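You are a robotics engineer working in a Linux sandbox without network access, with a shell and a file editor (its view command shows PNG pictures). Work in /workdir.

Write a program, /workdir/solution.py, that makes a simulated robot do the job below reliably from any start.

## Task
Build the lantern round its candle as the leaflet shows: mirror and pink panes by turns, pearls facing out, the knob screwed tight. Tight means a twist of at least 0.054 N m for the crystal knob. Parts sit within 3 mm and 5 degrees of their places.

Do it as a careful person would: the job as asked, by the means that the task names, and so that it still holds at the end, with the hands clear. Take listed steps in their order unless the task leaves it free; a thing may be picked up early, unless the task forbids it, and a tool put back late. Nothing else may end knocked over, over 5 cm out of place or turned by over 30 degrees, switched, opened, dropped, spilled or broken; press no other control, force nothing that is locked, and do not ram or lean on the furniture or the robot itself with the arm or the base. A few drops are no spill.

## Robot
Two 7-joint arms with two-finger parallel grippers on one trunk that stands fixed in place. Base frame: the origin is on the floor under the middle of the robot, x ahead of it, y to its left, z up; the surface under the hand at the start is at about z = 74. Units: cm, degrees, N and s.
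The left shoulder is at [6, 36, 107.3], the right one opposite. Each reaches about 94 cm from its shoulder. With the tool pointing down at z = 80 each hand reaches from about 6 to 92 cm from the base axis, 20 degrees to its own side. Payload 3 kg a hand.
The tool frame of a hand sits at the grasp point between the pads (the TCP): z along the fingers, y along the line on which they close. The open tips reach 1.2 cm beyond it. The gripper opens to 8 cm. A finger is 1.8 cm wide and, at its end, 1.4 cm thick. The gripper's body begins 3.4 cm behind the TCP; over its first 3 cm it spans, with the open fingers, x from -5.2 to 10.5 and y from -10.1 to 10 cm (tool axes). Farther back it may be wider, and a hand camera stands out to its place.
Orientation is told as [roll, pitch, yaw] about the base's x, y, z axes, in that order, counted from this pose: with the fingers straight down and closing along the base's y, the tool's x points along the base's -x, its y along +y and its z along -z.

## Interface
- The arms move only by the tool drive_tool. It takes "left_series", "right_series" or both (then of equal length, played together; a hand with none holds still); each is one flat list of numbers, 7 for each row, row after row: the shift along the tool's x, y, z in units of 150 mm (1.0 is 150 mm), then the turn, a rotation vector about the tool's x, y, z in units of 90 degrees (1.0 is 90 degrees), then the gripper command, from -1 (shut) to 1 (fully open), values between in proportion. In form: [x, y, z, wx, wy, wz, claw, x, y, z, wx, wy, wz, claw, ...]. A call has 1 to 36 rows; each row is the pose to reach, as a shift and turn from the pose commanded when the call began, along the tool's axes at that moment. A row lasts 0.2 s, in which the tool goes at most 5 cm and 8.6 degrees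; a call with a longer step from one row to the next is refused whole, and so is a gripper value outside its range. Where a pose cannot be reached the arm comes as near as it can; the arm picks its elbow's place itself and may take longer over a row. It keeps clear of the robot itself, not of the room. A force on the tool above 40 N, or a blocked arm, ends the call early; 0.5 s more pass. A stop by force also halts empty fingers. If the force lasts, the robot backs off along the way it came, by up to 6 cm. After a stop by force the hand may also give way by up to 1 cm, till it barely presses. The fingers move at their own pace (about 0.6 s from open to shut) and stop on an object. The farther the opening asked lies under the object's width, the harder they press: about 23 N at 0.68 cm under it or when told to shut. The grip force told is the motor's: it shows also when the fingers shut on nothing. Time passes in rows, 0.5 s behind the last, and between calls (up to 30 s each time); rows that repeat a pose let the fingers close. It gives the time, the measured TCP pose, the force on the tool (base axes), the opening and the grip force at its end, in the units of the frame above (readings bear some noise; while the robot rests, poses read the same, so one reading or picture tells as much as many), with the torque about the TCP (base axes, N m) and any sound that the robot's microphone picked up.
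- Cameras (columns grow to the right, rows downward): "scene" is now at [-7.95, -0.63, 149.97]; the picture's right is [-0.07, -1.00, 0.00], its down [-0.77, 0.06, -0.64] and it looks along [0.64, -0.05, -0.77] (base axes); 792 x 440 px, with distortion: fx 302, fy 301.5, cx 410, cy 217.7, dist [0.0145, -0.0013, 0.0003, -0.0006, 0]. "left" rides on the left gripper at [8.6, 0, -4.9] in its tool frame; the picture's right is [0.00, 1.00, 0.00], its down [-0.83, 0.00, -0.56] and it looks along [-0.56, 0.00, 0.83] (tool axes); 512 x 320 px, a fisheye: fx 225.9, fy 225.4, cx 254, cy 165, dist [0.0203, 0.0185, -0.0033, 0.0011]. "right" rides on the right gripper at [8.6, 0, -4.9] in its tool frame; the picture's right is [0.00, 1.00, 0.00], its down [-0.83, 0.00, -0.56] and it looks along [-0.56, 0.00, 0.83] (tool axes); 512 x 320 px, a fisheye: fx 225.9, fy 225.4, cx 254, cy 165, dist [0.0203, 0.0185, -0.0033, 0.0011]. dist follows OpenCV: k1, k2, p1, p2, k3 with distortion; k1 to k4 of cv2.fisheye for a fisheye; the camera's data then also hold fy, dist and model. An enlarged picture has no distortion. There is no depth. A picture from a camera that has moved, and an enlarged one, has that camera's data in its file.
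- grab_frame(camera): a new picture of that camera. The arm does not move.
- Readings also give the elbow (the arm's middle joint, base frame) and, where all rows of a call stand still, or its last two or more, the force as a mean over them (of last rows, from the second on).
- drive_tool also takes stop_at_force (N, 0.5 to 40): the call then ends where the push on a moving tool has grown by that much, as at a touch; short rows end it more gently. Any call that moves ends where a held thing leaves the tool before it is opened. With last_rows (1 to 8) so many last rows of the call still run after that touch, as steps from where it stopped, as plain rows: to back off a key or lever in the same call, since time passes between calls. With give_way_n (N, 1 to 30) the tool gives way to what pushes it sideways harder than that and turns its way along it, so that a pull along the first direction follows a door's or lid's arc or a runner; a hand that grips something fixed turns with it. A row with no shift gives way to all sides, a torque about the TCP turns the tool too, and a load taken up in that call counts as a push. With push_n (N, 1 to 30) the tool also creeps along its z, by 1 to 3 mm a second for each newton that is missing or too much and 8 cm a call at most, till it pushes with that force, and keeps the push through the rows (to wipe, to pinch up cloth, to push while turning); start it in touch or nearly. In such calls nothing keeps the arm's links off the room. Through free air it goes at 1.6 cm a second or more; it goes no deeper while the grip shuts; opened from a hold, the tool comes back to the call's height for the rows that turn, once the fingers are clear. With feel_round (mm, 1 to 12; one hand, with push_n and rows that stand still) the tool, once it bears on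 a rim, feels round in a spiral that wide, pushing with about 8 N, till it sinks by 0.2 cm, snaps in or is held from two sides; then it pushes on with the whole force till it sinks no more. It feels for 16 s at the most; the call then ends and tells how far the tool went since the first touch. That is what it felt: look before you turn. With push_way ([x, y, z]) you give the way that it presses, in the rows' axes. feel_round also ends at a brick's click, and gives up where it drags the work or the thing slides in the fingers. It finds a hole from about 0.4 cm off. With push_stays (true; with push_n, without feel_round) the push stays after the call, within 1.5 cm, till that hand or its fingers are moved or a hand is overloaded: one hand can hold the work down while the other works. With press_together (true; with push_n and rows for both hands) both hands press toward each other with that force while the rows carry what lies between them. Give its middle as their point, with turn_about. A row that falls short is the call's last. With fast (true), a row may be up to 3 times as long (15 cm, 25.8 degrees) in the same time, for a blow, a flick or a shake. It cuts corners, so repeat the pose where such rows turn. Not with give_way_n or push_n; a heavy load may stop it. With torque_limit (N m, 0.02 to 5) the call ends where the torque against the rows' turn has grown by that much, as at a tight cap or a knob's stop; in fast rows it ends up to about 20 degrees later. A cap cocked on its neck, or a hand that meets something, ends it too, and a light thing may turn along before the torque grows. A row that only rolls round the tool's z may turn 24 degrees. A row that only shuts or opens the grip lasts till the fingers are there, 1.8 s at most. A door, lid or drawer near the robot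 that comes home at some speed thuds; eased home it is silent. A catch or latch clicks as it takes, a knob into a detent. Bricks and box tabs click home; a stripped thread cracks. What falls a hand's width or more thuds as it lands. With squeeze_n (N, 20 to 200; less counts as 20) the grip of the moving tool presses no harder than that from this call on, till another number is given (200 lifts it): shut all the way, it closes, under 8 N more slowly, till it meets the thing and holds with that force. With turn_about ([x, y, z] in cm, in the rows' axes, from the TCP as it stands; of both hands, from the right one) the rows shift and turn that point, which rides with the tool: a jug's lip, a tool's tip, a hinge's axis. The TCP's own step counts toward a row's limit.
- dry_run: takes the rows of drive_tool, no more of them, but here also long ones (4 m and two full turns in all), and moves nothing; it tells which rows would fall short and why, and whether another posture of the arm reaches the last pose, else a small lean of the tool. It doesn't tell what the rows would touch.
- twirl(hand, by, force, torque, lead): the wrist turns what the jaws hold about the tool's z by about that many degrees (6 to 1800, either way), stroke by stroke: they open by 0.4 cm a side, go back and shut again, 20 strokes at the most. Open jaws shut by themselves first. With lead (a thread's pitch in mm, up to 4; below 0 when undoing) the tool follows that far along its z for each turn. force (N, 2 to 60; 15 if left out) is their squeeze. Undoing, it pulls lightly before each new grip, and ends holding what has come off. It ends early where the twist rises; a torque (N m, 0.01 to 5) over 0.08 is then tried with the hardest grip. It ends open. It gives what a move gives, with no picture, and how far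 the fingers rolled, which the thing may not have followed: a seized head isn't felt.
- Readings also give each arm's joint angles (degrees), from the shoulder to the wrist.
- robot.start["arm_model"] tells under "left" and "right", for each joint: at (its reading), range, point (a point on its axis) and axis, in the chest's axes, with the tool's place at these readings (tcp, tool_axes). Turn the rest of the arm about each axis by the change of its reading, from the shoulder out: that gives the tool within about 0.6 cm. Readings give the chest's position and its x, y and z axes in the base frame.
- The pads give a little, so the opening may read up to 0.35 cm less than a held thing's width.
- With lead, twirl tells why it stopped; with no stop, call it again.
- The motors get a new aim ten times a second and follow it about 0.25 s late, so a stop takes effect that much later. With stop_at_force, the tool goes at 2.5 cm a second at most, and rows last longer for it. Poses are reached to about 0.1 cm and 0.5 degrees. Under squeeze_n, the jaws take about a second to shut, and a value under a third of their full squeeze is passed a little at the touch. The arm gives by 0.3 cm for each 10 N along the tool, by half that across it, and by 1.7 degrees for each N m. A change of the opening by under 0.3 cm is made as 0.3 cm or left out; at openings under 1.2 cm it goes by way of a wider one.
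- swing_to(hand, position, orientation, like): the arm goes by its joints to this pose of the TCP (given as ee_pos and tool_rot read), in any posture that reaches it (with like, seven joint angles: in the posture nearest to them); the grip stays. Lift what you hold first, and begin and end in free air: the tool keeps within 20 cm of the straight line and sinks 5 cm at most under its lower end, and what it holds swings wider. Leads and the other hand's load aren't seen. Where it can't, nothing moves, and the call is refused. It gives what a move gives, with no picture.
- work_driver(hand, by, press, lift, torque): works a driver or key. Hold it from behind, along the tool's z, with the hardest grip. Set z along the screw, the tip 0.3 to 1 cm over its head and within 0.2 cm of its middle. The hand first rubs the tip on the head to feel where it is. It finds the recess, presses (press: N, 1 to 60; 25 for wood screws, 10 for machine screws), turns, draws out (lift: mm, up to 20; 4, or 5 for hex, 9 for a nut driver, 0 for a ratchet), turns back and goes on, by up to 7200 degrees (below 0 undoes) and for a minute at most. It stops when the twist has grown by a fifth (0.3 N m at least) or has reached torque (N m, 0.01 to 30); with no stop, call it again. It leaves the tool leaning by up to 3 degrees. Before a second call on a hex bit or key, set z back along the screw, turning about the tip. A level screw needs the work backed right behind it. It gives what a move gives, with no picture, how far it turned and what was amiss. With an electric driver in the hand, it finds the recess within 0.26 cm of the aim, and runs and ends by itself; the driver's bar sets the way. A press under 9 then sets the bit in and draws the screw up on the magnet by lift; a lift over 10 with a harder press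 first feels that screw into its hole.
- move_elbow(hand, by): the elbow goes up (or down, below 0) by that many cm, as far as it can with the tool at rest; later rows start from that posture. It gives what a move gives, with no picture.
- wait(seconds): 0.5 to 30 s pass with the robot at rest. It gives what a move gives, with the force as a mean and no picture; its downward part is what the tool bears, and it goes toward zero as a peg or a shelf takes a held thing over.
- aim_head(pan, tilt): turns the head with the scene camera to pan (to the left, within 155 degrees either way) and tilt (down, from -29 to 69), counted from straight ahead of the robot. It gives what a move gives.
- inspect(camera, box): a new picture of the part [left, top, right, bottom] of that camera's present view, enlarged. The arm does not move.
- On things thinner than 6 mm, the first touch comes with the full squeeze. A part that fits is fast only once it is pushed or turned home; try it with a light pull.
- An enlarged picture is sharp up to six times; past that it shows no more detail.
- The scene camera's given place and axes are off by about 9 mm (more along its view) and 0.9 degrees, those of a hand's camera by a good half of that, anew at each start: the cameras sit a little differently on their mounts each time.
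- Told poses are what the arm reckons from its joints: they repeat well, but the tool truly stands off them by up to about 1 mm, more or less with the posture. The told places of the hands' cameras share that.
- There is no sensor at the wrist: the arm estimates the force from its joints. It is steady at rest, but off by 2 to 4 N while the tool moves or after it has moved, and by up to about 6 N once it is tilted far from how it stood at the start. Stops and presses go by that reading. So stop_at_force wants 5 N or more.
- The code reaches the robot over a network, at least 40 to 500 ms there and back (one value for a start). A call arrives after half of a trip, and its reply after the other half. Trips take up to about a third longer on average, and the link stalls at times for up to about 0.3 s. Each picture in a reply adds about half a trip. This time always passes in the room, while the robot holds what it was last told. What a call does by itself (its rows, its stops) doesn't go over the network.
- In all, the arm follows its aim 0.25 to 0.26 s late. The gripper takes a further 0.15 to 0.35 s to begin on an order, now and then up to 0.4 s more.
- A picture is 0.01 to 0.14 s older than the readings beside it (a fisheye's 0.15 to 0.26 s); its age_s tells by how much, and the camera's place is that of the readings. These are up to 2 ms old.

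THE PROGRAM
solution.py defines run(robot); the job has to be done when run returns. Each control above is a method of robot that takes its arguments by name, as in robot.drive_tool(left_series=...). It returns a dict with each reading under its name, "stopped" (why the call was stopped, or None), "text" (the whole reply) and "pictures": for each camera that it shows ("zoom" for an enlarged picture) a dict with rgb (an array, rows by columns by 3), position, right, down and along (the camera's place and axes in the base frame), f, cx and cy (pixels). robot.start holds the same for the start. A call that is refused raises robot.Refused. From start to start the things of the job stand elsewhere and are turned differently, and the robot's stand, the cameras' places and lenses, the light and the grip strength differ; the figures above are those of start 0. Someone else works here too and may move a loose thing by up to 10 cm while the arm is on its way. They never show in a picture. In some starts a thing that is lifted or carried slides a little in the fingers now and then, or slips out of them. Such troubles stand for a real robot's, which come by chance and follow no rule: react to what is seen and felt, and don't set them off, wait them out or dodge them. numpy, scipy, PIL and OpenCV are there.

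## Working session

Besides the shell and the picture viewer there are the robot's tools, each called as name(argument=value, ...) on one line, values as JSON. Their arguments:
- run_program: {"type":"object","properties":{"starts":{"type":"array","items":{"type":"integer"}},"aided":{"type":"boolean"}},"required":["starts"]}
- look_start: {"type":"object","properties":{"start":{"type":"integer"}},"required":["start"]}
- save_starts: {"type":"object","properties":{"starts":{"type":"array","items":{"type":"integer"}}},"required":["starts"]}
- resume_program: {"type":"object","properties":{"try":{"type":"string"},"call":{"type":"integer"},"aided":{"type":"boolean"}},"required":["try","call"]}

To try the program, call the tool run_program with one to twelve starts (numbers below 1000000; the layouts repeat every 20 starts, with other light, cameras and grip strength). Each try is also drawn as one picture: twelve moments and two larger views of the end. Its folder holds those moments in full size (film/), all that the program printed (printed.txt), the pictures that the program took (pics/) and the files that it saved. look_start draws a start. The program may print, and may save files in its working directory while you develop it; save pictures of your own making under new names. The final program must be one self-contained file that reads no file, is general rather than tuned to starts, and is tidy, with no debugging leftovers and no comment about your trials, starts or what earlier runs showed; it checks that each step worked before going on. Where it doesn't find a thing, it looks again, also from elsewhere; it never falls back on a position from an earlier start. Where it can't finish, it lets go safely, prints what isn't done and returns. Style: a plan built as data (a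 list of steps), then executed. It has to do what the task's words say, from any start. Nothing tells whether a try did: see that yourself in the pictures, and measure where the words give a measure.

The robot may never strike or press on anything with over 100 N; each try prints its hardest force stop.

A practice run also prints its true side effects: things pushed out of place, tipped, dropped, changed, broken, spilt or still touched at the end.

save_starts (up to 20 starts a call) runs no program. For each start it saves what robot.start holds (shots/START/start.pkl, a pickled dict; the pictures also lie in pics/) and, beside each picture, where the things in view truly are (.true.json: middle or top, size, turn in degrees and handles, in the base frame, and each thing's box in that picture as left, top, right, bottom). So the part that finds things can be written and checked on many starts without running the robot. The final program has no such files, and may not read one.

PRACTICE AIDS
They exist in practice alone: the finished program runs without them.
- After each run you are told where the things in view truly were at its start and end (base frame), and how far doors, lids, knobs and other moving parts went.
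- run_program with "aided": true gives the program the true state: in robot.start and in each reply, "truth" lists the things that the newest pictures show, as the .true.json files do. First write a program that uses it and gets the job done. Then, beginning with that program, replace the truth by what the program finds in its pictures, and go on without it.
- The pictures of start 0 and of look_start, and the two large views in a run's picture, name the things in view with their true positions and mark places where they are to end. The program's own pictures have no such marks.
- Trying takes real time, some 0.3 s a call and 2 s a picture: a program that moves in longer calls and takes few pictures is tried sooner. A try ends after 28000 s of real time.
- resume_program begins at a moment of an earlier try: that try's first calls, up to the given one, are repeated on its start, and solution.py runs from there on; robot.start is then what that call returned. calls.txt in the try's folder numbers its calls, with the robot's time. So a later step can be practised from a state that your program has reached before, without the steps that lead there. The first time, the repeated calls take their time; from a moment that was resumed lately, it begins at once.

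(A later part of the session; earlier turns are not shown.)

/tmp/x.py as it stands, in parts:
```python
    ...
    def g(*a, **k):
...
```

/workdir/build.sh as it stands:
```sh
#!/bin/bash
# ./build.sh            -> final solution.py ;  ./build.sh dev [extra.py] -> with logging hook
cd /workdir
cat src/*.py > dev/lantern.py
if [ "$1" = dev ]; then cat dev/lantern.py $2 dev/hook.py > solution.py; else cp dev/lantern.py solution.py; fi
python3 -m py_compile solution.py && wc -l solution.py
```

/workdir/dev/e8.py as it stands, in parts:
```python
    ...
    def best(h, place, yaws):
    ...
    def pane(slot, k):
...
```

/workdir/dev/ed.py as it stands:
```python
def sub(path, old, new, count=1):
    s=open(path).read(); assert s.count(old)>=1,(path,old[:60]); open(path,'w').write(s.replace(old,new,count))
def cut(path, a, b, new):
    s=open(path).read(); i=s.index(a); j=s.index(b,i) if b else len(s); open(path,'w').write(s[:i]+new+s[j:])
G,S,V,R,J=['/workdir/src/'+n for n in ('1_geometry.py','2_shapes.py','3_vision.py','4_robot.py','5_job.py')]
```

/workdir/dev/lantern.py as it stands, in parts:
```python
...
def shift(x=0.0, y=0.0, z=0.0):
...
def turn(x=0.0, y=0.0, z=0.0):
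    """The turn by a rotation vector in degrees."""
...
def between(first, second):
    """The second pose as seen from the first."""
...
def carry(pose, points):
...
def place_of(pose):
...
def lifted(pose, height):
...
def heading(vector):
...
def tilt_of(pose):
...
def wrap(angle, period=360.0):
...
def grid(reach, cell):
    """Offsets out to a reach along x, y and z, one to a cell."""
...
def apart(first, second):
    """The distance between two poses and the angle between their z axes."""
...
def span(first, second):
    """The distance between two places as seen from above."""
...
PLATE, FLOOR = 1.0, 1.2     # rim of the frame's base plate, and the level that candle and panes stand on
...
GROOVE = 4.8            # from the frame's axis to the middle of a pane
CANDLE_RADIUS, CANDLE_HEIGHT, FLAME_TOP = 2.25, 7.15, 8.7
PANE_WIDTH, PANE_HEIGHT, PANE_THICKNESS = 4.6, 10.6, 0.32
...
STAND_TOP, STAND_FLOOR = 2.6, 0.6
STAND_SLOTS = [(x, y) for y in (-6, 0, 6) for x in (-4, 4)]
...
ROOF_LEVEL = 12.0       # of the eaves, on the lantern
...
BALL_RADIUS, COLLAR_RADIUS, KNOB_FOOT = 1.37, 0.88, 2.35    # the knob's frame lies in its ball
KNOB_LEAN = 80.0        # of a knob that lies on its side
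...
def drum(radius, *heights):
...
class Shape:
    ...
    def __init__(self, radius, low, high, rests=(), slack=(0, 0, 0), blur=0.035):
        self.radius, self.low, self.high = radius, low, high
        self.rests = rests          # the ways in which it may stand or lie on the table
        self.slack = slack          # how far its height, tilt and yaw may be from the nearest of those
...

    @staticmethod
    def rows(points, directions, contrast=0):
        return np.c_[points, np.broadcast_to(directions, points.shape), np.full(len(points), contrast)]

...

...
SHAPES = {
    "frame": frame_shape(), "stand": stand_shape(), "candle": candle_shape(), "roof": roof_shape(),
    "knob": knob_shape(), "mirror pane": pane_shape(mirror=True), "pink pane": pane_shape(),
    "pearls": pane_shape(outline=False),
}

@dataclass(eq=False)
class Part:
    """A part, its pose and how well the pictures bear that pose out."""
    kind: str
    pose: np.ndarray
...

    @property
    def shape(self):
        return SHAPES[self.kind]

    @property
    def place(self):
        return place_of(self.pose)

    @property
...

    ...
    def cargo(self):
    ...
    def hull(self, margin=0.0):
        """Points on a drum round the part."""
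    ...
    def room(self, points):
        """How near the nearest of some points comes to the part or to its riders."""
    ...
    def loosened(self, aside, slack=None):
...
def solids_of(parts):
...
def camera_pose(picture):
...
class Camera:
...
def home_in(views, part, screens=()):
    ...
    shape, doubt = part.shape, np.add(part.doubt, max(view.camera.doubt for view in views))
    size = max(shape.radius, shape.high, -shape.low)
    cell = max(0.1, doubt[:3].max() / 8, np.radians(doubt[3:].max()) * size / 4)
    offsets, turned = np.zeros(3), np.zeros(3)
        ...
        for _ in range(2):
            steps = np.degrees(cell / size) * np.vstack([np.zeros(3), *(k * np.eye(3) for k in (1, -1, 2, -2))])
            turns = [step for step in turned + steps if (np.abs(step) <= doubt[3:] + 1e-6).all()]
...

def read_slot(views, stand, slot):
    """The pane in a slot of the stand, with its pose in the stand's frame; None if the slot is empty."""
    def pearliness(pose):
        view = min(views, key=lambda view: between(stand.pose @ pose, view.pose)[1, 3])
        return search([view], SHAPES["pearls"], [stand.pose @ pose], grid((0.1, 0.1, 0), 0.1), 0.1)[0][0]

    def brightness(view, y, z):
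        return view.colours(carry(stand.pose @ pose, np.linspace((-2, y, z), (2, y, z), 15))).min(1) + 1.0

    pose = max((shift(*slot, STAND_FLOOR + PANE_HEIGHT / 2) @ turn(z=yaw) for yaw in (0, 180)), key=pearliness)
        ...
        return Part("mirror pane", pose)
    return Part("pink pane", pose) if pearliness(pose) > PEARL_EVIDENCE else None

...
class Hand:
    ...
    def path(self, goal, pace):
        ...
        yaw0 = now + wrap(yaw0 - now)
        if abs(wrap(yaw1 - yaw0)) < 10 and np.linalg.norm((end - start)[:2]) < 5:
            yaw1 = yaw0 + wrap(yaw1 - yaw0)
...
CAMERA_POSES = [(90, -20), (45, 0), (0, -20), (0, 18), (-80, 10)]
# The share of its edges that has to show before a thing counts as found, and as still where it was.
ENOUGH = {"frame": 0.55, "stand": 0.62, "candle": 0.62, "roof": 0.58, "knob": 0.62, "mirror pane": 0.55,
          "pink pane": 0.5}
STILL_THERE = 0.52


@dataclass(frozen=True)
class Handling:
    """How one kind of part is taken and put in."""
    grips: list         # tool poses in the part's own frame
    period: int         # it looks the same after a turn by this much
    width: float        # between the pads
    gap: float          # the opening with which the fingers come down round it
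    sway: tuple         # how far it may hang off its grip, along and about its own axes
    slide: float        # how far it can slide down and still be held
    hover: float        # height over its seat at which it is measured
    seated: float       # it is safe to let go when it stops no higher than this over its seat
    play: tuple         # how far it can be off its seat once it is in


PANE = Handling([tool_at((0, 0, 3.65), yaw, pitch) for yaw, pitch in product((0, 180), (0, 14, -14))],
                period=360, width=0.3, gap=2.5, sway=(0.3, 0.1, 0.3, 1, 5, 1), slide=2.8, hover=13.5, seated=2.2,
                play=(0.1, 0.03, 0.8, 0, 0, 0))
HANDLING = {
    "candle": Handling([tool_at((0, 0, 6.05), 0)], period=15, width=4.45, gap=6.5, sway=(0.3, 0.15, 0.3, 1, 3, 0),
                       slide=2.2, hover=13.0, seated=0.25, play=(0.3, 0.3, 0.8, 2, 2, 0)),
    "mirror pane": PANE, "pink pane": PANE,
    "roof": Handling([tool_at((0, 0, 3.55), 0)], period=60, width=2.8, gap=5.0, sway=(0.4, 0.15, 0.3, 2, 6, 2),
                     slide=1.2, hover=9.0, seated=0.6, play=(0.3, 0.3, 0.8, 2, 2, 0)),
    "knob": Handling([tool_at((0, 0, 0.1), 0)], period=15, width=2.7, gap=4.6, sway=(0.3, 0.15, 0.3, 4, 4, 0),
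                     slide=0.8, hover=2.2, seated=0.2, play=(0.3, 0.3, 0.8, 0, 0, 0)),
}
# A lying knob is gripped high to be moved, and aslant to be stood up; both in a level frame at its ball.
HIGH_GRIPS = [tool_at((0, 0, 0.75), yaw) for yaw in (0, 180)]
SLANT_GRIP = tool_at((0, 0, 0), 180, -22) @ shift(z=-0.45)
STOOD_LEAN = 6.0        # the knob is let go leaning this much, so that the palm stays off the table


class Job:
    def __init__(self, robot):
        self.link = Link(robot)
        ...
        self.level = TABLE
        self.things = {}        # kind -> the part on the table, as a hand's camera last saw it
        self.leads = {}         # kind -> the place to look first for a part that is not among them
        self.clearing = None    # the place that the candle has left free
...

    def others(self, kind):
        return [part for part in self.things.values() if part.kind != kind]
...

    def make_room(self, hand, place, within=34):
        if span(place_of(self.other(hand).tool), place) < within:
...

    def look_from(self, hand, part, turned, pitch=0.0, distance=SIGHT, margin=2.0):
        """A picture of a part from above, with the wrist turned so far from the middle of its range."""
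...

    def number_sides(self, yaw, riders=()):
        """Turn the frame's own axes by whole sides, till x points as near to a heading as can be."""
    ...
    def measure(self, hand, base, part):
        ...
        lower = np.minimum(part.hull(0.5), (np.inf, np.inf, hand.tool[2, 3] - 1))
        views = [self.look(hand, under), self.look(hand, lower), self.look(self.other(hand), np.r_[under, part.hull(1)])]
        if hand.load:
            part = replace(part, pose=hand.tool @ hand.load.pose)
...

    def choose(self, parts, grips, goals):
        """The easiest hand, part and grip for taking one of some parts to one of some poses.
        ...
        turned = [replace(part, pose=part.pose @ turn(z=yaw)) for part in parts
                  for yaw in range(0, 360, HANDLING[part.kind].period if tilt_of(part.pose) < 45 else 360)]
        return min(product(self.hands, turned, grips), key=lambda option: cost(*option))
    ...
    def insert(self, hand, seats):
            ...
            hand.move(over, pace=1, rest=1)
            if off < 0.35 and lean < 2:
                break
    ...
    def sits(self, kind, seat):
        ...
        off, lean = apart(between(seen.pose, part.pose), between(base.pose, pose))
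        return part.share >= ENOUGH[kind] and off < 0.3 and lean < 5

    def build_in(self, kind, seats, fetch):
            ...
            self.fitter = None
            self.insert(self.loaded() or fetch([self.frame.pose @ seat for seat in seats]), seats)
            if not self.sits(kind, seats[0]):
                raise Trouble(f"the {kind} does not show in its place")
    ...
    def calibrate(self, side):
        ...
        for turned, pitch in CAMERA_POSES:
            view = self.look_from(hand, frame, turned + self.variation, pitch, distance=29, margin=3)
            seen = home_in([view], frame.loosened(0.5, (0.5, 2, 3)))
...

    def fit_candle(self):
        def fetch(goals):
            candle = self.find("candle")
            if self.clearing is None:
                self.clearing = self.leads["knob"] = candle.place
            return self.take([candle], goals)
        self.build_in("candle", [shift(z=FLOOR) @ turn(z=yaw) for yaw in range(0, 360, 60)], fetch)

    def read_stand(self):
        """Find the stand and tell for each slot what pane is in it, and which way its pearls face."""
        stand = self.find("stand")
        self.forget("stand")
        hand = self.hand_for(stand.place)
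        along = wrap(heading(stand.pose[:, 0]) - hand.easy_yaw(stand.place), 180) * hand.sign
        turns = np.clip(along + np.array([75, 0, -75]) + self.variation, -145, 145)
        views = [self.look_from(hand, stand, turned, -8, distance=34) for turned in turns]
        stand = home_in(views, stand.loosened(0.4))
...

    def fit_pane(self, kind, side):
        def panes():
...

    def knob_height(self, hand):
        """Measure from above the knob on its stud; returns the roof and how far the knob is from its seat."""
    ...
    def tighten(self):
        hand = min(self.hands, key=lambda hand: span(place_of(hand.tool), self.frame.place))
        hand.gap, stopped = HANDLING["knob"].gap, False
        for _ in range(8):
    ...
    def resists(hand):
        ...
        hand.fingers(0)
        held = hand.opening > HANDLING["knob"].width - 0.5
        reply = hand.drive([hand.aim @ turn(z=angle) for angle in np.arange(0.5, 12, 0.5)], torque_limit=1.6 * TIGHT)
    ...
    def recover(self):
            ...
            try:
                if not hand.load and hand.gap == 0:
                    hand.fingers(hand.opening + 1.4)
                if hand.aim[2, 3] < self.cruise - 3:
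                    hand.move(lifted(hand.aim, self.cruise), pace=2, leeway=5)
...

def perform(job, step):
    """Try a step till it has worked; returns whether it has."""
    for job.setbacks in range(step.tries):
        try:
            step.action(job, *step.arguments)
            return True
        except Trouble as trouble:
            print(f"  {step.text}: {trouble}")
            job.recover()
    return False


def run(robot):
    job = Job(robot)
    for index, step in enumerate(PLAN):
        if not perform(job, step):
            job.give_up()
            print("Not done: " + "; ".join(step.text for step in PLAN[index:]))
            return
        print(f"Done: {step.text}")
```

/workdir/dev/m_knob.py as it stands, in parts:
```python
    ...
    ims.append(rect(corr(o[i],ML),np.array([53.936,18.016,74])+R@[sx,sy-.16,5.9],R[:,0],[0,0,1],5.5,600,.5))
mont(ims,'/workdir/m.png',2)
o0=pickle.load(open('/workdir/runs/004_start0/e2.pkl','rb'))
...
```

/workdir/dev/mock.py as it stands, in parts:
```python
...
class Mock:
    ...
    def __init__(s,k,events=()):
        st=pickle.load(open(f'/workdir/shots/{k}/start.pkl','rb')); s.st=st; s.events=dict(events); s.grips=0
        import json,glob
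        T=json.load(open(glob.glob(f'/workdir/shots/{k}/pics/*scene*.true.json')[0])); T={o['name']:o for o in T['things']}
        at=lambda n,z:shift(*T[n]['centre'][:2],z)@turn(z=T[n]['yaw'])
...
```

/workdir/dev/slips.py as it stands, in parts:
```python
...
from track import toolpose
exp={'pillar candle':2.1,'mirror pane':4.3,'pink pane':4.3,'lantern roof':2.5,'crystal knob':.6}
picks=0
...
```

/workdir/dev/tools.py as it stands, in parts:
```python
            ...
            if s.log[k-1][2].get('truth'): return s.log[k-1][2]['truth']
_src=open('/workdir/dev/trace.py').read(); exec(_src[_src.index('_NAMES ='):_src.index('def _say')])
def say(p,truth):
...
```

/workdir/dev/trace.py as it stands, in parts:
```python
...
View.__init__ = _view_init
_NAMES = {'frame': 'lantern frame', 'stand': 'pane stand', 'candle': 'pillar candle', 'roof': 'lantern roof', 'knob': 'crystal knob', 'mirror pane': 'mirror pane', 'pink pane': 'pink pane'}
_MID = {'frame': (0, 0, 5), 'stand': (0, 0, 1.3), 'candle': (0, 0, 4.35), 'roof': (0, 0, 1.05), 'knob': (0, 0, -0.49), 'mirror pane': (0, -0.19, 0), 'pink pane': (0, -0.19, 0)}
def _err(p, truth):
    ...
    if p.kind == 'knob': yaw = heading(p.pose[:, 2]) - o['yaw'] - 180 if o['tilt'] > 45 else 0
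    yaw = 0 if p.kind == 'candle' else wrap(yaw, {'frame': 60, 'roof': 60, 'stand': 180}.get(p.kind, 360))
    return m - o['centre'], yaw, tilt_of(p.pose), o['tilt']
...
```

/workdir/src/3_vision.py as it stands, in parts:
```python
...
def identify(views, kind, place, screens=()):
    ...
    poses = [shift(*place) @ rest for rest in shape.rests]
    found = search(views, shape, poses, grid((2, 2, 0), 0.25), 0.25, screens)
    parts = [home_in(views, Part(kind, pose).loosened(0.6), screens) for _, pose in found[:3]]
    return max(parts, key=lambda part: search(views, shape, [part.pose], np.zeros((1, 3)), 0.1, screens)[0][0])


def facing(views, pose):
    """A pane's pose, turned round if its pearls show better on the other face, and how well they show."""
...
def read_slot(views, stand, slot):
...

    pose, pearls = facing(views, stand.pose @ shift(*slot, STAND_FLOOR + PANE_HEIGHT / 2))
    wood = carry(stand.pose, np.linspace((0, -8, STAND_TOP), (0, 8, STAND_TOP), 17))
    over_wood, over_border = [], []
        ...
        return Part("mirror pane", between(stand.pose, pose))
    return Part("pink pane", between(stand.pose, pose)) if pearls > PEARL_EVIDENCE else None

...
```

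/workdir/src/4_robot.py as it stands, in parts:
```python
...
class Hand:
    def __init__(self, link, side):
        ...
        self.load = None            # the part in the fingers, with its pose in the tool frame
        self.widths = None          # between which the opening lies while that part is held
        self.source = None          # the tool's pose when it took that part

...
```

```bash
cd /workdir; python3 --version; cat > /tmp/e.py <<'EOF'
import sys; sys.path.insert(0,'dev')
from ed import *
# shapes
sub(S,'''        self.radius, self.low, self.high = radius, low, high
''','''        self.radius, self.low, self.high, self.size = radius, low, high, max(radius, -low, high)
''')
sub(S,'''    @property
    def place(self):
        return place_of(self.pose)
''','''    @property
    def name(self):
        return self.kind.replace("fallen ", "")

    @property
    def place(self):
        return place_of(self.pose)
''')
sub(S,'''

@dataclass(eq=False)
class Part:''','''

def forms_of(name):
    """The kinds as which a thing may be found on the table."""
    return [kind for kind, shape in SHAPES.items() if kind.endswith(name) and shape.rests]


@dataclass(eq=False)
class Part:''')
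sub(V,'''    size = max(shape.radius, shape.high, -shape.low)
    cell = max(0.1, doubt[:3].max() / 8, np.radians(doubt[3:].max()) * size / 4)''','''    cell = max(0.1, doubt[:3].max() / 8, np.radians(doubt[3:].max()) * shape.size / 4)''')
sub(V,'''np.degrees(cell / size) * np.vstack([np.zeros(3), *(k * np.eye(3) for k in (1, -1, 2, -2))])''','''np.degrees(cell / shape.size) * np.vstack([np.zeros(3), *(k * np.eye(3) for k in (1, -1, 2, -2))])''')
cut(V,'def facing(','def read_slot(','')
sub(V,'''    pose, pearls = facing(views, stand.pose @ shift(*slot, STAND_FLOOR + PANE_HEIGHT / 2))
''','''    def pearliness(pose):
        view = min(views, key=lambda view: between(pose, view.pose)[1, 3])
        return search([view], SHAPES["pearls"], [pose], grid((0.1, 0.1, 0.1), 0.1), 0.1)[0][0]

    middle = stand.pose @ shift(*slot, STAND_FLOOR + PANE_HEIGHT / 2)
    pose = max((middle, middle @ turn(z=180)), key=pearliness)
''')
sub(V,'if pearls > PEARL_EVIDENCE','if pearliness(pose) > PEARL_EVIDENCE')
sub(R,'''        self.widths = None          # between which the opening lies while that part is held
''','''        self.grasp = None           # the way in which that part is held
''')
sub(R,'''        if abs(wrap(yaw1 - yaw0)) < 10 and np.linalg.norm((end - start)[:2]) < 5:''','''        if self.swung or abs(wrap(yaw1 - yaw0)) < 10 and span(start, end) < 5:''')

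cut(J,'# The share of its edges','class Job:','''# The share of its edges that has to show before a thing counts as found, and as still where it was.
ENOUGH = {"frame": 0.55, "stand": 0.62, "candle": 0.62, "roof": 0.58, "knob": 0.62, "mirror pane": 0.55,
          "pink pane": 0.5, "fallen candle": 0.62, "fallen mirror pane": 0.65, "fallen pink pane": 0.65}
STILL_THERE = 0.52


@dataclass(frozen=True)
class Grasp:
    """A way of gripping a part."""
    tools: list         # tool poses in the part's own frame
    widths: tuple       # between which the opening lies while the part is held
    gap: float          # the opening with which the fingers come in round it
    period: int = 360   # the part looks the same after a turn by this much
    short: float = 0.5  # the fingers may stop so far short of their place


@dataclass(frozen=True)
class Fitting:
    """How one kind of part is held and put in."""
    grasp: Grasp
    sway: tuple         # how far it may hang off its grip, along and about its own axes
    slide: float        # how far it can slide down and still be held
    hover: float        # height over its seat at which it is measured
    seated: float       # it is safe to let go when it stops no higher than this over its seat
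    play: tuple         # how far it can be off its seat once it is in


def from_above(height, yaws=(0,), pitches=(0,), rest=np.eye(4)):
    """Grips over the middle of a part that rests in a given way."""
    return [between(rest, tool_at((0, 0, height), yaw, pitch)) for yaw, pitch in product(yaws, pitches)]


def from_aside(heights, pitches, depth):
    """Grips across a part that leave its top end free, the fingertips so far past its middle."""
    def tips(pitch):
        return 1.2 * np.cos(np.radians(pitch)) + 0.9 * abs(np.sin(np.radians(pitch)))

    return [turn(x=90) @ tool_at((0, height, tips(pitch) - depth), 90, pitch)
            for height, pitch in product(heights, pitches)]


CANDLE_GRASP = Grasp(from_above(2.475), (4.1, 4.75), gap=6.5, period=15)
PANE_GRASP = Grasp(from_above(3.65, (0, 180), (0, 14, -14)), (0.1, 0.6), gap=2.5)
ROOF_GRASP = Grasp(from_above(3.55), (2.45, 3.1), gap=5.0, period=60)
KNOB_GRASP = Grasp(from_above(0.1, pitches=(0, -28)), (2.35, 3.0), gap=4.6, period=15)
FALLEN_CANDLE_GRASP = Grasp(from_aside((-1.6, -2.5), (0, -15, -28), 1.3), (4.1, 4.75), gap=6.5)
FALLEN_PANE_GRASP = Grasp(from_aside((1, -1.6, -4.2), range(0, -61, -15), 0.8), (4.2, 4.9), gap=6.5, short=0.9)
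# A lying knob is gripped high to be moved, any way round if need be, and aslant to be stood up.
LYING = turn(y=KNOB_LEAN)
HIGH_GRASPS = [Grasp(from_above(0.75, (0, 180), (0, -28), LYING), (2.35, 3.0), gap=4.6),
               Grasp(from_above(0.75, range(0, 360, 15), (0, -28), LYING), (2.3, 4.1), gap=6.2)]
SLANT_GRASP = Grasp([from_above(0, (180,), (-22,), LYING)[0] @ shift(z=-0.45)], (2.35, 3.0), gap=4.6)
STOOD_LEAN = 6.0        # the knob is let go leaning this much, so that the palm stays off the table

PANE = Fitting(PANE_GRASP, sway=(0.3, 0.1, 0.3, 1, 5, 1), slide=2.8, hover=13.5, seated=2.2,
               play=(0.1, 0.03, 0.8, 0, 0, 0))
FITTING = {
    "candle": Fitting(CANDLE_GRASP, sway=(0.3, 0.15, 0.3, 1, 3, 0), slide=2.2, hover=13.0, seated=0.25,
                      play=(0.3, 0.3, 0.8, 2, 2, 0)),
    "mirror pane": PANE, "pink pane": PANE,
    "roof": Fitting(ROOF_GRASP, sway=(0.4, 0.15, 0.3, 2, 6, 2), slide=1.2, hover=9.0, seated=0.6,
                    play=(0.3, 0.3, 0.8, 2, 2, 0)),
    "knob": Fitting(KNOB_GRASP, sway=(0.3, 0.15, 0.3, 4, 4, 0), slide=0.8, hover=2.2, seated=0.2,
                    play=(0.3, 0.3, 0.8, 0, 0, 0)),
}


''')
sub(J,'''        self.things = {}        # kind -> the part on the table, as a hand's camera last saw it
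        self.leads = {}         # kind -> the place''','''        self.things = {}        # name -> the part on the table, as a hand's camera last saw it
        self.leads = {}         # name -> the place''')
cut(J,'    def others(self, kind):','    def make_room(','''    def others(self, *names):
        return [part for name, part in self.things.items() if name not in names]

    def forget(self, name):
        if name in self.things:
            self.leads[name] = self.things.pop(name).place

    def obstacles(self, part):
        """Points on all that a hand could meet when it goes for a part."""
        skins = [other.skin() for other in with_riders(self.others()) if apart(other.pose, part.pose)[0] > 1]
        return np.vstack(skins + [hand.skin() for hand in self.hands if hand.load])

    def effort(self, hand, tool, obstacles):
        """What speaks against a tool pose: the arm stretched, the wrist far turned, the hand near something."""
        strain, clear = hand.strain(tool), room(tool, HAND_BODY, obstacles)
        stretch = max(hand.stretch(tool), hand.stretch(lifted(tool, self.cruise)))
        allowed = WRIST_RANGE - 6 + min(10, -stretch / 2)       # a bent arm can help by swinging its elbow
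        return (100 * max(0, stretch + 3) ** 2 + strain ** 2 / 100 + 30 * max(0, strain - allowed) ** 2
                + 6 * max(0, 8 - clear) ** 2 + 5000 * (clear < 0.2 or stretch > -0.3))

    def has_room(self, tool, grasp, obstacles):
        """Whether a hand can get near enough to a grip, and its fingers can shut there."""
        tool = shift(z=grasp.short) @ tool
        boxes = [*HAND_BODY, *finger_boxes(grasp.gap), *finger_boxes(grasp.widths[0])]
        corners = [corner for box in boxes for corner in product(*np.reshape(box, (3, 2)))]
        return carry(tool, corners)[:, 2].min() > self.level and room(tool, boxes, obstacles) > 0

    # ---- looking

    def park(self, hand):
        if not hand.load:
            hand.gap = FULL_OPENING
        hand.travel(hand.home, self.cruise, leeway=5)

''')
cut(J,'    def look_from(','    def number_sides(','''    def look_from(self, hand, points, turned, pitch=0.0, distance=SIGHT):
        """A picture of some points from above, with the wrist turned so far from the middle of its range."""
        target = points.mean(0)
        self.make_room(hand, target)
        yaw = hand.easy_yaw(target) + hand.sign * turned
        hand.gap = FULL_OPENING
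        hand.travel(hand.viewpoint(target, distance, yaw, pitch), self.cruise - 1, rest=1, leeway=5)
        return self.look(hand, points)

    def sightings(self, kinds, known=()):
        """For each kind, the places where the head's camera sees its like, the best first."""
        self.clear()
        self.link.call("aim_head", pan=-3, tilt=50)
        picture = self.link.call("grab_frame", camera="scene")["pictures"]["scene"]
        camera, found = Camera("scene", picture), {kind: [] for kind in kinds}
        for y in np.linspace(*WORK_Y, 7)[1::2]:
            tile = list(product(WORK_X, (y - 32, y + 32), (self.level, self.level + 12)))
            reply = self.link.call("inspect", camera="scene", box=camera.box(camera_pose(picture), tile))
            view = View(reply["pictures"]["zoom"], camera).blot_out(known)
            for kind in kinds:
                found[kind] += scan([view], kind, np.array([np.mean(WORK_X), y, self.level]), (30, 21))
        return {kind: [place_of(pose) for pose in likeliest(found[kind])] for kind in kinds}

    def places_to_look(self, name):
        """Where a thing was last seen, then where the head sees its like, then all over the table."""
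        yield self.things[name].place if name in self.things else self.leads[name]
        for places in zip(*self.sightings(forms_of(name), self.others(name)).values()):
            yield from places
        yield from product((38, 62), range(-44, 45, 22))

    def examine(self, name, place, hand=None):
        """Look for a thing round a place; returns whether closer pictures bear it out."""
        def views_of(points):
            turns = [70] if hand.camera.doubt else [70, -20]
            return [self.look_from(hand, points, turned + self.variation).blot_out(known) for turned in turns]

        hand = hand or (self.other(self.loaded()) if self.loaded() else self.hand_for(place))
        known, middle, shape = self.others(name), np.array([*place[:2], self.level]), SHAPES[name]
        wide = views_of(middle + drum(shape.radius + AROUND, -2, shape.high - shape.low + 2))
        for kind in forms_of(name):
            for pose in likeliest(scan(wide, kind, middle, AROUND), 2):
                views = views_of(Part(kind, pose).hull(2))
                part = identify(views, kind, (*pose[:2, 3], self.level), solids_of(known))
                if part.share >= ENOUGH[kind] and part.count >= (120 if part.shape.thin else 60):
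                    self.things[name] = part
                    return True
        return False

    def find(self, name, hand=None):
        if any(self.examine(name, place, hand) for place in self.places_to_look(name)):
            return self.things[name]
        raise Trouble(f"the {name} is nowhere to be seen")

''')
sub(J,'''        views = [self.look(hand, under), self.look(hand, lower), self.look(self.other(hand), np.r_[under, part.hull(1)])]
''','''        both = np.r_[under, part.hull(1)]
        views = [self.look(hand, under), self.look(hand, lower), self.look(self.other(hand), both)]
''')
cut(J,'    def choose(','    @staticmethod\n    def release(','''    def choose(self, parts, grasps, goals=()):
        """The easiest hand, part, grasp and grip for taking one of some parts to one of some poses.

        Of the grasps, the first that has room is used. The part comes back turned, by its symmetry, to suit the grip.
        """
        for grasp in grasps:
            options = []
            for thing, hand in product(parts, (hand for hand in self.hands if not hand.load)):
                near = self.obstacles(thing)
                side = 400 * (hand is not self.hand_for(thing.place)) - 5 * span(thing.place, self.other(hand).shoulder)
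                for grip in grasp.tools:
                    putting = min((self.effort(hand, goal @ grip, near) for goal in goals), default=0)
                    for yaw in range(0, 360, grasp.period):
                        part = replace(thing, pose=thing.pose @ turn(z=yaw))
                        tool = part.pose @ grip
                        if hand.stretch(tool) < 0 and self.has_room(tool, grasp, near):
                            cost = self.effort(hand, tool, near) + 15 * (180 - tilt_of(tool)) + putting + side
                            options.append((cost, hand, part, grasp, grip))
            if options:
                return min(options, key=lambda option: option[0])[1:]
        raise Blocked(f"no hand can get at the {parts[0].kind}")

    def take(self, parts, grasps, goals=(), guide=None):
        """Grip one of some like parts and lift it; returns the hand.

        The guide is the thing on the table by which the last correction is made: the part or its stand.
        """
        hand, part, grasp, grip = self.choose(parts, grasps, goals)
        guide = guide or part
        tool = between(guide.pose, part.pose @ grip)
        self.make_room(hand, part.place)
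        hand.travel(lifted(part.pose @ grip, self.cruise), self.cruise, leeway=2)
        hand.gap = grasp.gap
        self.forget(guide.name)
        for _ in range(3):
            hand.move(shift(z=4.5) @ guide.pose @ tool, rest=1)
            if guide.shape.thin:
                break
            slack = (0, guide.shape.slack[1] / 4, guide.shape.slack[2])
            seen = home_in([self.look(hand, guide.hull(2))], guide.loosened(1.5, slack), solids_of(self.others()))
            if seen.share < STILL_THERE:
                raise Trouble(f"the {guide.kind} is no longer where it was")
            moved, guide = apart(guide.pose @ tool, seen.pose @ tool)[0], seen
            if moved < 0.4:
                break
        hand.move(shift(z=3.5) @ guide.pose @ tool, pace=1)
        self.seize(hand, Part(part.kind, guide.pose @ tool @ np.linalg.inv(grip)), grasp, grip)
        firm = hand.opening
        hand.move(shift(z=3) @ hand.aim, pace=1.5)
        self.check_grip(hand)
        if guide.riders and hand.opening < firm - 0.015:    # the pads sink in further where little is between them
            hand.feel(hand.source, 0.3)
            self.release(hand)
            raise Trouble(f"the {part.kind} slid in the fingers and is back in its slot")
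        if guide.riders:
            left = [rider for rider in guide.riders if span(place_of(rider.pose), place_of(tool)) > 3]
            self.things[guide.name] = replace(guide, riders=tuple(left))
        return hand

    def seize(self, hand, part, grasp, grip):
        """Feel the fingers in round a part and shut them."""
        if hand.feel(part.pose @ grip, grasp.short - 0.2) > grasp.short:
            raise Trouble(f"the fingers met something at the {part.kind}")
        hand.fingers(0)
        hand.load, hand.grasp, hand.source = Part(part.kind, between(hand.tool, part.pose)), grasp, hand.tool
        self.check_grip(hand)

    def check_grip(self, hand):
        if not hand.grasp.widths[0] < hand.opening < hand.grasp.widths[1]:
            name, hand.load = hand.load.name, None
            self.leads[name] = place_of(hand.tool)
            raise Trouble(f"the {name} is not held as it should be")

    def hand_over(self, giver):
        """Pass a part that was picked up lying to the other hand, which takes it by its top end; returns that hand."""
        taker, grasps = self.other(giver), [FITTING[giver.load.name].grasp]
        self.park(taker)
        self.park(giver)
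        between_hands = tilt_of(giver.load.pose @ FINGERS_DOWN)
        giver.swing(tool_at((44, 0, self.level + 36), -90 * giver.sign, -10 - between_hands / 2))
        self.check_grip(giver)
        held = Part(giver.load.name, giver.tool @ giver.load.pose, (0.3, 1, 1, 10, 3, 3))
        _, part, grasp, grip = self.choose([held], grasps)
        taker.fingers(grasp.gap)
        taker.swing(part.pose @ grip @ shift(z=-8))
        views = [self.look(hand, held.hull(1)) for hand in self.hands]
        either_way = [home_in(views, replace(held, pose=held.pose @ turn(z=yaw))) for yaw in (0, 180)]
        seen = max(either_way, key=lambda part: part.share)
        if seen.share < ENOUGH[seen.kind]:
            raise Trouble(f"the {seen.kind} does not hang in the fingers as it should")
        _, part, grasp, grip = self.choose([seen], grasps)
        taker.move(part.pose @ grip @ shift(z=-4), pace=1)
        self.seize(taker, part, grasp, grip)
        taker.source = shift(*self.clearing - part.shape.low * Z) @ grasp.tools[0]
        self.release(giver)
        self.park(giver)
        self.check_grip(taker)
        return taker

''')
s=open(J).read().replace('HANDLING["knob"].gap','KNOB_GRASP.gap').replace('HANDLING["knob"].width - 0.5','KNOB_GRASP.widths[0] - 0.15').replace('HANDLING[','FITTING[')
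open(J,'w').write(s)
sub(J,'if off < 0.35 and lean < 2:','if off < 0.35 and np.radians(lean) * held.shape.size < 0.24:')
sub(J,'return part.share >= ENOUGH[kind] and off < 0.3','return part.share >= ENOUGH[kind] - 0.1 and off < 0.3')
sub(J,'''            self.insert(self.loaded() or fetch([self.frame.pose @ seat for seat in seats]), seats)
''','''            hand = self.loaded() or fetch([self.frame.pose @ seat for seat in seats])
            self.insert(hand if hand.load.kind == kind else self.hand_over(hand), seats)
''')
sub(J,'self.look_from(hand, frame, turned + self.variation, pitch, distance=29, margin=3)','self.look_from(hand, frame.hull(3), turned + self.variation, pitch, distance=29)')
cut(J,'    def fit_candle(','    def read_stand(','''    def fit_candle(self):
        def fetch(goals):
            candle = self.find("candle")
            if self.clearing is None:
                self.clearing = self.leads["knob"] = candle.place - CANDLE_HEIGHT / 2 * Z
            if candle.kind == "candle":
                return self.take([candle], [CANDLE_GRASP], goals)
            self.find("roof")       # the hand has to go low, and must keep clear of it
            return self.take([candle], [FALLEN_CANDLE_GRASP])

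        seats = [shift(z=FLOOR + CANDLE_HEIGHT / 2) @ turn(z=yaw) for yaw in range(0, 360, 60)]
        self.build_in("candle", seats, fetch)

''')
sub(J,'self.look_from(hand, stand, turned, -8, distance=34)','self.look_from(hand, stand.hull(2), turned, -8, distance=34)')
cut(J,'    def fit_pane(','    def knob_height(','''    def fetch_pane(self, name, goals):
        """Take a pane that has been dropped, if there is room for that, or else one from the stand."""
        def standing():
            return [pane for pane in self.things["stand"].cargo() if pane.kind == name]

        def dropped():
            return name in self.leads and len(standing()) < wanted

        wanted = 3 - sum(rider.kind == name for rider in self.frame.riders)
        if "stand" not in self.things:
            self.read_stand()
        elif len(standing()) != wanted and not (dropped() and self.examine(name, next(self.places_to_look(name)))):
            self.read_stand()
        try:
            if dropped():
                stray = self.find(name)
                return self.take([stray, replace(stray, pose=stray.pose @ turn(y=180))], [FALLEN_PANE_GRASP])
        except Blocked:
            if not standing():
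                raise
        if not standing():
            raise Trouble(f"no {name} is left in the stand")
        return self.take(standing(), [PANE_GRASP], goals, guide=self.things["stand"])

    def fit_pane(self, name, side):
        seat = turn(z=30 + 60 * side) @ shift(GROOVE, 0, FLOOR + PANE_HEIGHT / 2) @ turn(z=90)
        self.build_in(name, [seat], lambda goals: self.fetch_pane(name, goals))

    def fit_roof(self):
        seats = [shift(z=ROOF_LEVEL) @ turn(z=yaw) for yaw in range(0, 360, 60)]
        self.build_in("roof", seats, lambda goals: self.take([self.find("roof")], [ROOF_GRASP], goals))

    def upright_knob(self):
        """Find the knob; a lying one is laid ready on the clearing and stood up there."""
        def lying(yaw):
            return shift(*self.clearing + 1.3 * Z) @ turn(z=yaw) @ LYING

        def stood(yaw):
            return shift(*self.clearing + (KNOB_FOOT + 0.05) * Z) @ turn(z=yaw) @ turn(y=STOOD_LEAN)

        hand, grip, near = self.hand_for(self.clearing), SLANT_GRASP.tools[0], self.frame.hull()
        near = np.vstack([part.skin() for part in with_riders(self.others("knob"))])
        ready = lying(min(range(0, 360, 10),
                          key=lambda yaw: sum(self.effort(hand, pose(yaw) @ grip, near) for pose in (lying, stood))))
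        for _ in range(5):
            knob = self.find("knob")
            if tilt_of(knob.pose) < 45:
                return knob
            off, turned = apart(knob.pose, ready)
            if off < 2 and turned < 30:
                hand = self.take([knob], [SLANT_GRASP])
                self.put_down(hand, stood(heading(knob.pose[:, 2])) @ grip)
            else:
                hand = self.take([knob], HIGH_GRASPS, [ready])
                self.put_down(hand, ready @ np.linalg.inv(hand.load.pose))
            self.leads["knob"] = self.clearing
        raise Trouble("the knob does not stay upright")

    def fit_knob(self):
        hand = self.loaded()
        if hand and hand.grasp is not KNOB_GRASP:
            self.put_down(hand, hand.source)
        seats = [shift(z=ROOF_LEVEL + THREAD) @ KNOB_SEAT @ turn(z=yaw) for yaw in range(0, 360, 30)]
        self.build_in("knob", seats, lambda goals: self.take([self.upright_knob()], [KNOB_GRASP], goals))

''')
sub(J,'''        hand, grip, near = self.hand_for(self.clearing), SLANT_GRASP.tools[0], self.frame.hull()
''','''        hand, grip = self.hand_for(self.clearing), SLANT_GRASP.tools[0]
''')
sub(J,'''                if not hand.load and hand.gap == 0:
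                    hand.fingers(hand.opening + 1.4)
''','''                if not hand.load and hand.gap < FULL_OPENING:
                    self.release(hand)
''')
cut(J,'def perform(',None,'''def perform(job, step):
    """Try a step till it has worked; returns whether it has."""
    for job.setbacks in range(step.tries):
        try:
            step.action(job, *step.arguments)
            return True
        except Trouble as trouble:
            print(f"  {step.text}: {trouble}")
            job.recover()
            if isinstance(trouble, Blocked):
                break
    return False


def run(robot):
    job, steps, postponed = Job(robot), list(PLAN), []
    while steps:
        step = steps.pop(0)
        alike = sum(other.action is step.action for other in steps)
        if perform(job, step):
            print(f"Done: {step.text}")
        elif alike and step not in postponed and not job.loaded():      # its like may clear the way for it
            postponed.append(step)
            steps.insert(alike, step)
        else:
            job.give_up()
            print("Not done: " + "; ".join(step.text for step in (step, *steps)))
            return
''')
# dev tools
T='/workdir/dev/trace.py'
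sub(T,"'pink pane': 'pink pane'}","'pink pane': 'pink pane', 'fallen candle': 'pillar candle', 'fallen mirror pane': 'mirror pane', 'fallen pink pane': 'pink pane'}")
sub(T,"'candle': (0, 0, 4.35)","'candle': (0, 0, 0.775), 'fallen candle': (0, 0, 0.775), 'fallen mirror pane': (0, 0, 0), 'fallen pink pane': (0, 0, 0)")
sub(T,"yaw = 0 if p.kind == 'candle' else","yaw = 0 if 'candle' in p.kind else")
EOF
python3 /tmp/e.py && ./build.sh dev dev/trace.py && awk 'length>120{print FILENAME": "FNR}' src/*.py; python3 -m pyflakes dev/lantern.py 2>&1 | head
```

```text
Python 3.13.15
1677 solution.py
python3.13: No module named pyflakes
```

```bash
cd /workdir; cat > dev/plan.py <<'EOF'
"""planning only: which hand/pane/grip per side on each layout (new source against old/src_017)"""
import sys,json,glob,pickle,types,time; sys.path.insert(0,'/workdir/dev')
import numpy as np, lantern as NEW
OLD=types.ModuleType('old'); sys.modules['old']=OLD; exec(''.join(open(f).read() for f in sorted(glob.glob('/workdir/old/src_017/*.py'))),OLD.__dict__)
from lantern import *
class Rb:
    def __init__(s,k): s.start=pickle.load(open(f'/workdir/shots/{k}/start.pkl','rb'))
def plan(M,k):
    P=M.Part; new=M is NEW
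    T=json.load(open(glob.glob(f'/workdir/shots/{k}/pics/*scene*.true.json')[0]))['things']; D={o['name']:o for o in T}
    at=lambda n,z:shift(*D[n]['centre'][:2],z)@turn(z=D[n]['yaw'])
    job=M.Job(Rb(k)); job.things={'frame':P('frame',at('lantern frame',74))}
    job.number_sides(heading(job.frame.place-job.hands[0].shoulder)-30); out=[]
    def do(parts,seats,kind):
        goals=[job.frame.pose@s for s in seats]; t0=time.time()
        if new: hand,part,_,grip=job.choose(parts,[M.FITTING[kind].grasp],goals)
        else: hand,part,grip=job.choose(parts,M.HANDLING[kind].grips,goals)
        t=part.pose@grip; g=min((g@grip for g in goals),key=hand.strain)
        out.append(f'{hand.side[0]}{180-tilt_of(grip):.0f} {hand.strain(t):3.0f}/{hand.strain(g):3.0f} {max(hand.stretch(lifted(p,98)) for p in (t,g)):3.0f}')
        job.things['frame']=replace(job.frame,riders=(*job.frame.riders,P(kind,seats[0])))
        return part
    do([P('candle',at('pillar candle',75+3.575*new))],[shift(z=1.2+3.575*new)@turn(z=y) for y in range(0,360,60)],'candle')
    job.things['stand']=P('stand',at('pane stand',74),riders=tuple(P('mirror pane' if x<0 else 'pink pane',shift(x,y,5.9)) for x,y in STAND_SLOTS))
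    for kind,side in [('mirror pane',s) for s in (1,5,3)]+[('pink pane',s) for s in (0,2,4)]:
        part=do([p for p in job.things['stand'].cargo() if p.kind==kind],[turn(z=30+60*side)@shift(GROOVE,0,6.5)@turn(z=90)],kind)
        s=job.things['stand']; job.things['stand']=replace(s,riders=tuple(r for r in s.riders if apart(s.pose@r.pose,part.pose)[0]>1))
    do([P('roof',at('lantern roof',77.8))],[shift(z=12)@turn(z=y) for y in range(0,360,60)],'roof')
    do([P('knob',at('pillar candle',77.35))],[shift(z=18.95)@turn(z=y) for y in range(0,360,30)],'knob')
    return out
for k in range(20):
    t0=time.time(); a=plan(NEW,k); t1=time.time(); b=plan(OLD,k)
    print(k,f'{t1-t0:.1f}s',' | '.join(f'{i}: {y} -> {x}' for i,(x,y) in enumerate(zip(a,b)) if x!=y))
EOF
python3 dev/plan.py
```

```text
0 0.9s 7: r0  51/ 26 -21 -> r0   9/ 26 -21
1 0.9s 1: l0  35/161 -10 -> l0 145/ 19 -10
2 0.7s 
3 0.8s 
4 0.9s 
5 0.8s 
6 0.8s 
7 0.9s 
8 0.8s 0: r0   5/ 25 -20 -> r0  10/ 25 -20 | 8: r0   5/  5 -20 -> r0  10/  5 -20
9 0.9s 
10 0.9s 
11 0.9s 
12 0.9s 8: r0  21/ 10 -27 -> r0   6/ 10 -27
13 0.8s 
14 0.7s 4: l14  29/152  -0 -> l14 151/ 28  -0
15 0.9s 
16 0.8s 1: r0  10/148  -0 -> l14 141/  4  -3 | 3: l0  39/ 63  -7 -> l0  38/ 63  -7
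17 0.9s 8: r0   7/ 13 -20 -> r0   8/ 13 -20
18 0.8s 8: r0   8/  8 -15 -> r0   7/  8 -15
19 0.8s 1: l0  31/161 -12 -> l0 149/ 19 -12
```

```bash
cd /workdir; cat > dev/strays.py <<'EOF'
import sys,os; sys.path.insert(0,'/workdir/dev')
from tools import *
from multiprocessing import Pool
D=pickle.load(open('/workdir/dev/drops.pkl','rb'))
def one(i):
    run,n,pics,things,level,at,o=D[i]
    views=[]
    for p,e,sc,name in pics:
        c=Camera(name,p); c.error=e; c.doubt=0; views.append(View(p,c,sc).blot_out(things))
    kind='fallen '+o['name']; t0=time.time()
    mid=np.array([*o['centre'][:2],level])+[1.3,-2.1,0]
    found=scan([views[0],views[2]],kind,mid,13); t1=time.time()
    txt=f"{i} {kind[7:11]} tilt {o['tilt']} scan {t1-t0:.0f}s "; best=[]
    for pose in likeliest(found,2):
        sc=[s for s,p in found if p is pose][0]
        p=identify(views[1:],kind,(*pose[:2,3],level),solids_of(things))
        txt+=f"| {sc:.2f} d{span(place_of(pose),o['centre']):.1f} t{tilt_of(pose):.0f} -> {p.share:.2f}/{p.count} e{np.linalg.norm(p.place-o['centre']):.2f} t{tilt_of(p.pose):.0f} "
        best.append(p)
    print(txt,f'{time.time()-t1:.0f}s',flush=True)
    return i,best,overlay(views[1],[(p.shape,p.pose) for p in best[:1]],0.5,str(i))
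idx=[i for i in range(len(D)) if i not in (3,5,6,18,27)]
with Pool(2) as P: res=P.map(one,idx,1)
pickle.dump([(i,b) for i,b,_ in res],open('/workdir/dev/strays.pkl','wb'))
mont([r[2] for r in res],'/workdir/m.png',6,1.0)
EOF
OMP_NUM_THREADS=1 OPENBLAS_NUM_THREADS=1 python3 dev/strays.py | sort -n
```

```text
0 mirr tilt 39 scan 4s | 0.36 d0.2 t37 -> 0.70/199 e0.57 t38 | 0.21 d3.9 t18 -> 0.95/38 e7.41 t89  3s
1 pink tilt 11 scan 4s | 0.12 d15.1 t37 -> 0.50/8 e13.79 t102 | 0.11 d6.3 t90 -> 0.96/28 e9.20 t84  3s
2 mirr tilt 90 scan 5s | 0.61 d0.0 t90 -> 0.90/276 e0.26 t89 | 0.49 d12.7 t90 -> 0.57/21 e14.57 t87  3s
4 mirr tilt 90 scan 5s | 0.65 d0.0 t90 -> 1.00/275 e0.08 t90 | 0.38 d2.1 t72 -> 1.00/275 e0.08 t90  3s
7 pink tilt 105 scan 4s | 0.30 d0.2 t90 -> 0.81/268 e0.31 t74 | 0.20 d12.3 t18 -> 0.17/29 e12.74 t73  2s
8 mirr tilt 90 scan 5s | 0.69 d0.3 t90 -> 1.00/276 e0.35 t90 | 0.39 d2.3 t90 -> 1.00/276 e0.35 t90  3s
9 pink tilt 37 scan 3s | 0.38 d12.0 t90 -> 0.66/183 e13.28 t90 | 0.20 d0.2 t37 -> 0.72/32 e5.51 t83  3s
10 mirr tilt 42 scan 4s | 0.54 d9.5 t90 -> 0.88/226 e9.85 t90 | 0.42 d7.6 t90 -> 0.88/226 e9.85 t90  3s
11 mirr tilt 36 scan 3s | 0.42 d0.3 t37 -> 0.66/161 e2.46 t37 | 0.16 d10.2 t90 -> 0.56/52 e11.18 t34  3s
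12 pink tilt 90 scan 5s | 0.20 d0.4 t90 -> 0.78/214 e0.06 t92 | 0.15 d1.9 t90 -> 0.78/214 e0.06 t92  3s
13 mirr tilt 90 scan 5s | 0.52 d0.0 t90 -> 0.97/232 e0.05 t90 | 0.26 d2.1 t72 -> 0.97/232 e0.05 t90  3s
14 pink tilt 90 scan 3s | 0.44 d11.6 t90 -> 0.86/148 e12.25 t90 | 0.21 d7.8 t37 -> 0.51/45 e8.12 t91  3s
15 mirr tilt 85 scan 5s | 0.63 d0.4 t90 -> 1.00/276 e0.31 t85 | 0.25 d5.5 t48 -> 0.63/129 e7.11 t90  3s
16 mirr tilt 90 scan 3s | 0.61 d0.3 t90 -> 0.98/232 e0.20 t90 | 0.32 d3.2 t90 -> 0.82/233 e0.74 t90  3s
17 pink tilt 37 scan 3s | 0.41 d11.5 t90 -> 0.79/14 e12.68 t74 | 0.25 d0.3 t37 -> 0.78/211 e0.07 t37  3s
19 mirr tilt 90 scan 5s | 0.60 d0.0 t90 -> 0.99/232 e0.40 t90 | 0.39 d1.9 t72 -> 0.99/232 e0.40 t90  3s
20 pink tilt 37 scan 3s | 0.32 d6.2 t90 -> 0.78/46 e7.42 t73 | 0.25 d0.2 t37 -> 0.85/202 e0.16 t37  3s
21 mirr tilt 90 scan 5s | 0.42 d0.0 t90 -> 0.94/247 e0.42 t90 | 0.30 d12.7 t90 -> 0.60/20 e12.99 t84  3s
22 mirr tilt 17 scan 3s | 0.32 d0.3 t18 -> 0.87/217 e0.24 t17 | 0.19 d4.4 t18 -> 0.60/78 e7.81 t90  3s
23 pink tilt 75 scan 5s | 0.29 d0.3 t72 -> 0.72/266 e0.12 t75 | 0.13 d11.2 t18 -> 0.00/21 e10.09 t79  3s
24 mirr tilt 109 scan 5s | 0.52 d0.0 t72 -> 0.96/249 e0.24 t71 | 0.22 d4.8 t90 -> 0.38/254 e4.03 t71  3s
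25 mirr tilt 34 scan 3s | 0.43 d0.2 t37 -> 0.54/134 e3.72 t38 | 0.21 d4.3 t37 -> 0.52/106 e4.18 t35  3s
26 pink tilt 90 scan 5s | 0.35 d0.0 t90 -> 0.81/239 e0.22 t91 | 0.22 d9.7 t37 -> 0.56/27 e11.66 t83  3s
28 pink tilt 104 scan 5s | 0.38 d0.0 t72 -> 0.93/256 e0.20 t76 | 0.29 d7.0 t18 -> 1.00/26 e8.86 t88  2s
```

```bash
cd /workdir; cat > /tmp/e.py <<'EOF'
import sys; sys.path.insert(0,'dev')
from ed import *
sub(V,'found = search(views, shape, poses, grid((2, 2, 0), 0.25), 0.25, screens)','found = search(views, shape, poses, grid((2, 2, 0), 0.25), 0.25)')
sub(V,'search(views, shape, [part.pose], np.zeros((1, 3)), 0.1, screens)[0][0])','search(views, shape, [part.pose], np.zeros((1, 3)), 0.1)[0][0])')
EOF
python3 /tmp/e.py && ./build.sh dev dev/trace.py; OMP_NUM_THREADS=1 OPENBLAS_NUM_THREADS=1 python3 dev/strays.py | sort -n
```

```text
1677 solution.py
0 mirr tilt 39 scan 3s | 0.36 d0.2 t37 -> 0.70/199 e0.57 t38 | 0.21 d3.9 t18 -> 0.46/201 e1.89 t21  2s
1 pink tilt 11 scan 3s | 0.12 d15.1 t37 -> 0.14/28 e15.08 t95 | 0.11 d6.3 t90 -> 0.62/104 e8.06 t91  2s
2 mirr tilt 90 scan 5s | 0.61 d0.0 t90 -> 0.90/276 e0.26 t89 | 0.49 d12.7 t90 -> 1.00/56 e12.76 t88  2s
4 mirr tilt 90 scan 5s | 0.65 d0.0 t90 -> 1.00/275 e0.08 t90 | 0.38 d2.1 t72 -> 1.00/275 e0.08 t90  2s
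7 pink tilt 105 scan 4s | 0.30 d0.2 t90 -> 0.81/268 e0.31 t74 | 0.20 d12.3 t18 -> 0.00/0 e11.25 t90  2s
8 mirr tilt 90 scan 5s | 0.69 d0.3 t90 -> 1.00/276 e0.35 t90 | 0.39 d2.3 t90 -> 1.00/276 e0.35 t90  2s
9 pink tilt 37 scan 3s | 0.38 d12.0 t90 -> 0.66/183 e13.28 t90 | 0.20 d0.2 t37 -> 0.89/196 e0.18 t37  2s
10 mirr tilt 42 scan 3s | 0.54 d9.5 t90 -> 0.88/226 e9.85 t90 | 0.42 d7.6 t90 -> 0.88/226 e9.85 t90  2s
11 mirr tilt 36 scan 3s | 0.42 d0.3 t37 -> 0.84/166 e0.91 t36 | 0.16 d10.2 t90 -> 0.00/135 e10.35 t92  2s
12 pink tilt 90 scan 5s | 0.20 d0.4 t90 -> 0.78/214 e0.06 t92 | 0.15 d1.9 t90 -> 0.78/214 e0.06 t92  2s
13 mirr tilt 90 scan 5s | 0.52 d0.0 t90 -> 0.97/232 e0.05 t90 | 0.26 d2.1 t72 -> 0.97/232 e0.05 t90  2s
14 pink tilt 90 scan 3s | 0.44 d11.6 t90 -> 0.87/148 e12.26 t90 | 0.21 d7.8 t37 -> 0.32/230 e9.09 t47  2s
15 mirr tilt 85 scan 5s | 0.63 d0.4 t90 -> 1.00/276 e0.31 t85 | 0.25 d5.5 t48 -> 0.44/235 e7.66 t41  2s
16 mirr tilt 90 scan 3s | 0.61 d0.3 t90 -> 0.98/232 e0.20 t90 | 0.32 d3.2 t90 -> 0.82/233 e0.74 t90  2s
17 pink tilt 37 scan 3s | 0.41 d11.5 t90 -> 0.65/182 e12.15 t89 | 0.25 d0.3 t37 -> 0.77/211 e0.08 t37  2s
19 mirr tilt 90 scan 5s | 0.60 d0.0 t90 -> 0.99/232 e0.40 t90 | 0.39 d1.9 t72 -> 0.99/232 e0.40 t90  2s
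20 pink tilt 37 scan 3s | 0.32 d6.2 t90 -> 0.52/224 e7.01 t90 | 0.25 d0.2 t37 -> 0.77/207 e0.20 t37  2s
21 mirr tilt 90 scan 5s | 0.42 d0.0 t90 -> 0.94/247 e0.42 t90 | 0.30 d12.7 t90 -> 0.91/47 e13.17 t92  2s
22 mirr tilt 17 scan 3s | 0.32 d0.3 t18 -> 0.87/217 e0.24 t17 | 0.19 d4.4 t18 -> 0.34/248 e2.70 t38  2s
23 pink tilt 75 scan 5s | 0.29 d0.3 t72 -> 0.72/266 e0.12 t75 | 0.13 d11.2 t18 -> 0.09/141 e10.64 t28  2s
24 mirr tilt 109 scan 5s | 0.52 d0.0 t72 -> 0.96/249 e0.24 t109 | 0.22 d4.8 t90 -> 0.38/254 e4.03 t71  2s
25 mirr tilt 34 scan 3s | 0.43 d0.2 t37 -> 0.95/103 e0.57 t34 | 0.21 d4.3 t37 -> 0.51/117 e4.36 t33  2s
26 pink tilt 90 scan 5s | 0.35 d0.0 t90 -> 0.81/239 e0.22 t91 | 0.22 d9.7 t37 -> 0.41/92 e11.71 t38  2s
28 pink tilt 104 scan 5s | 0.38 d0.0 t72 -> 0.93/256 e0.20 t76 | 0.29 d7.0 t18 -> 0.38/80 e7.45 t90  2s
```

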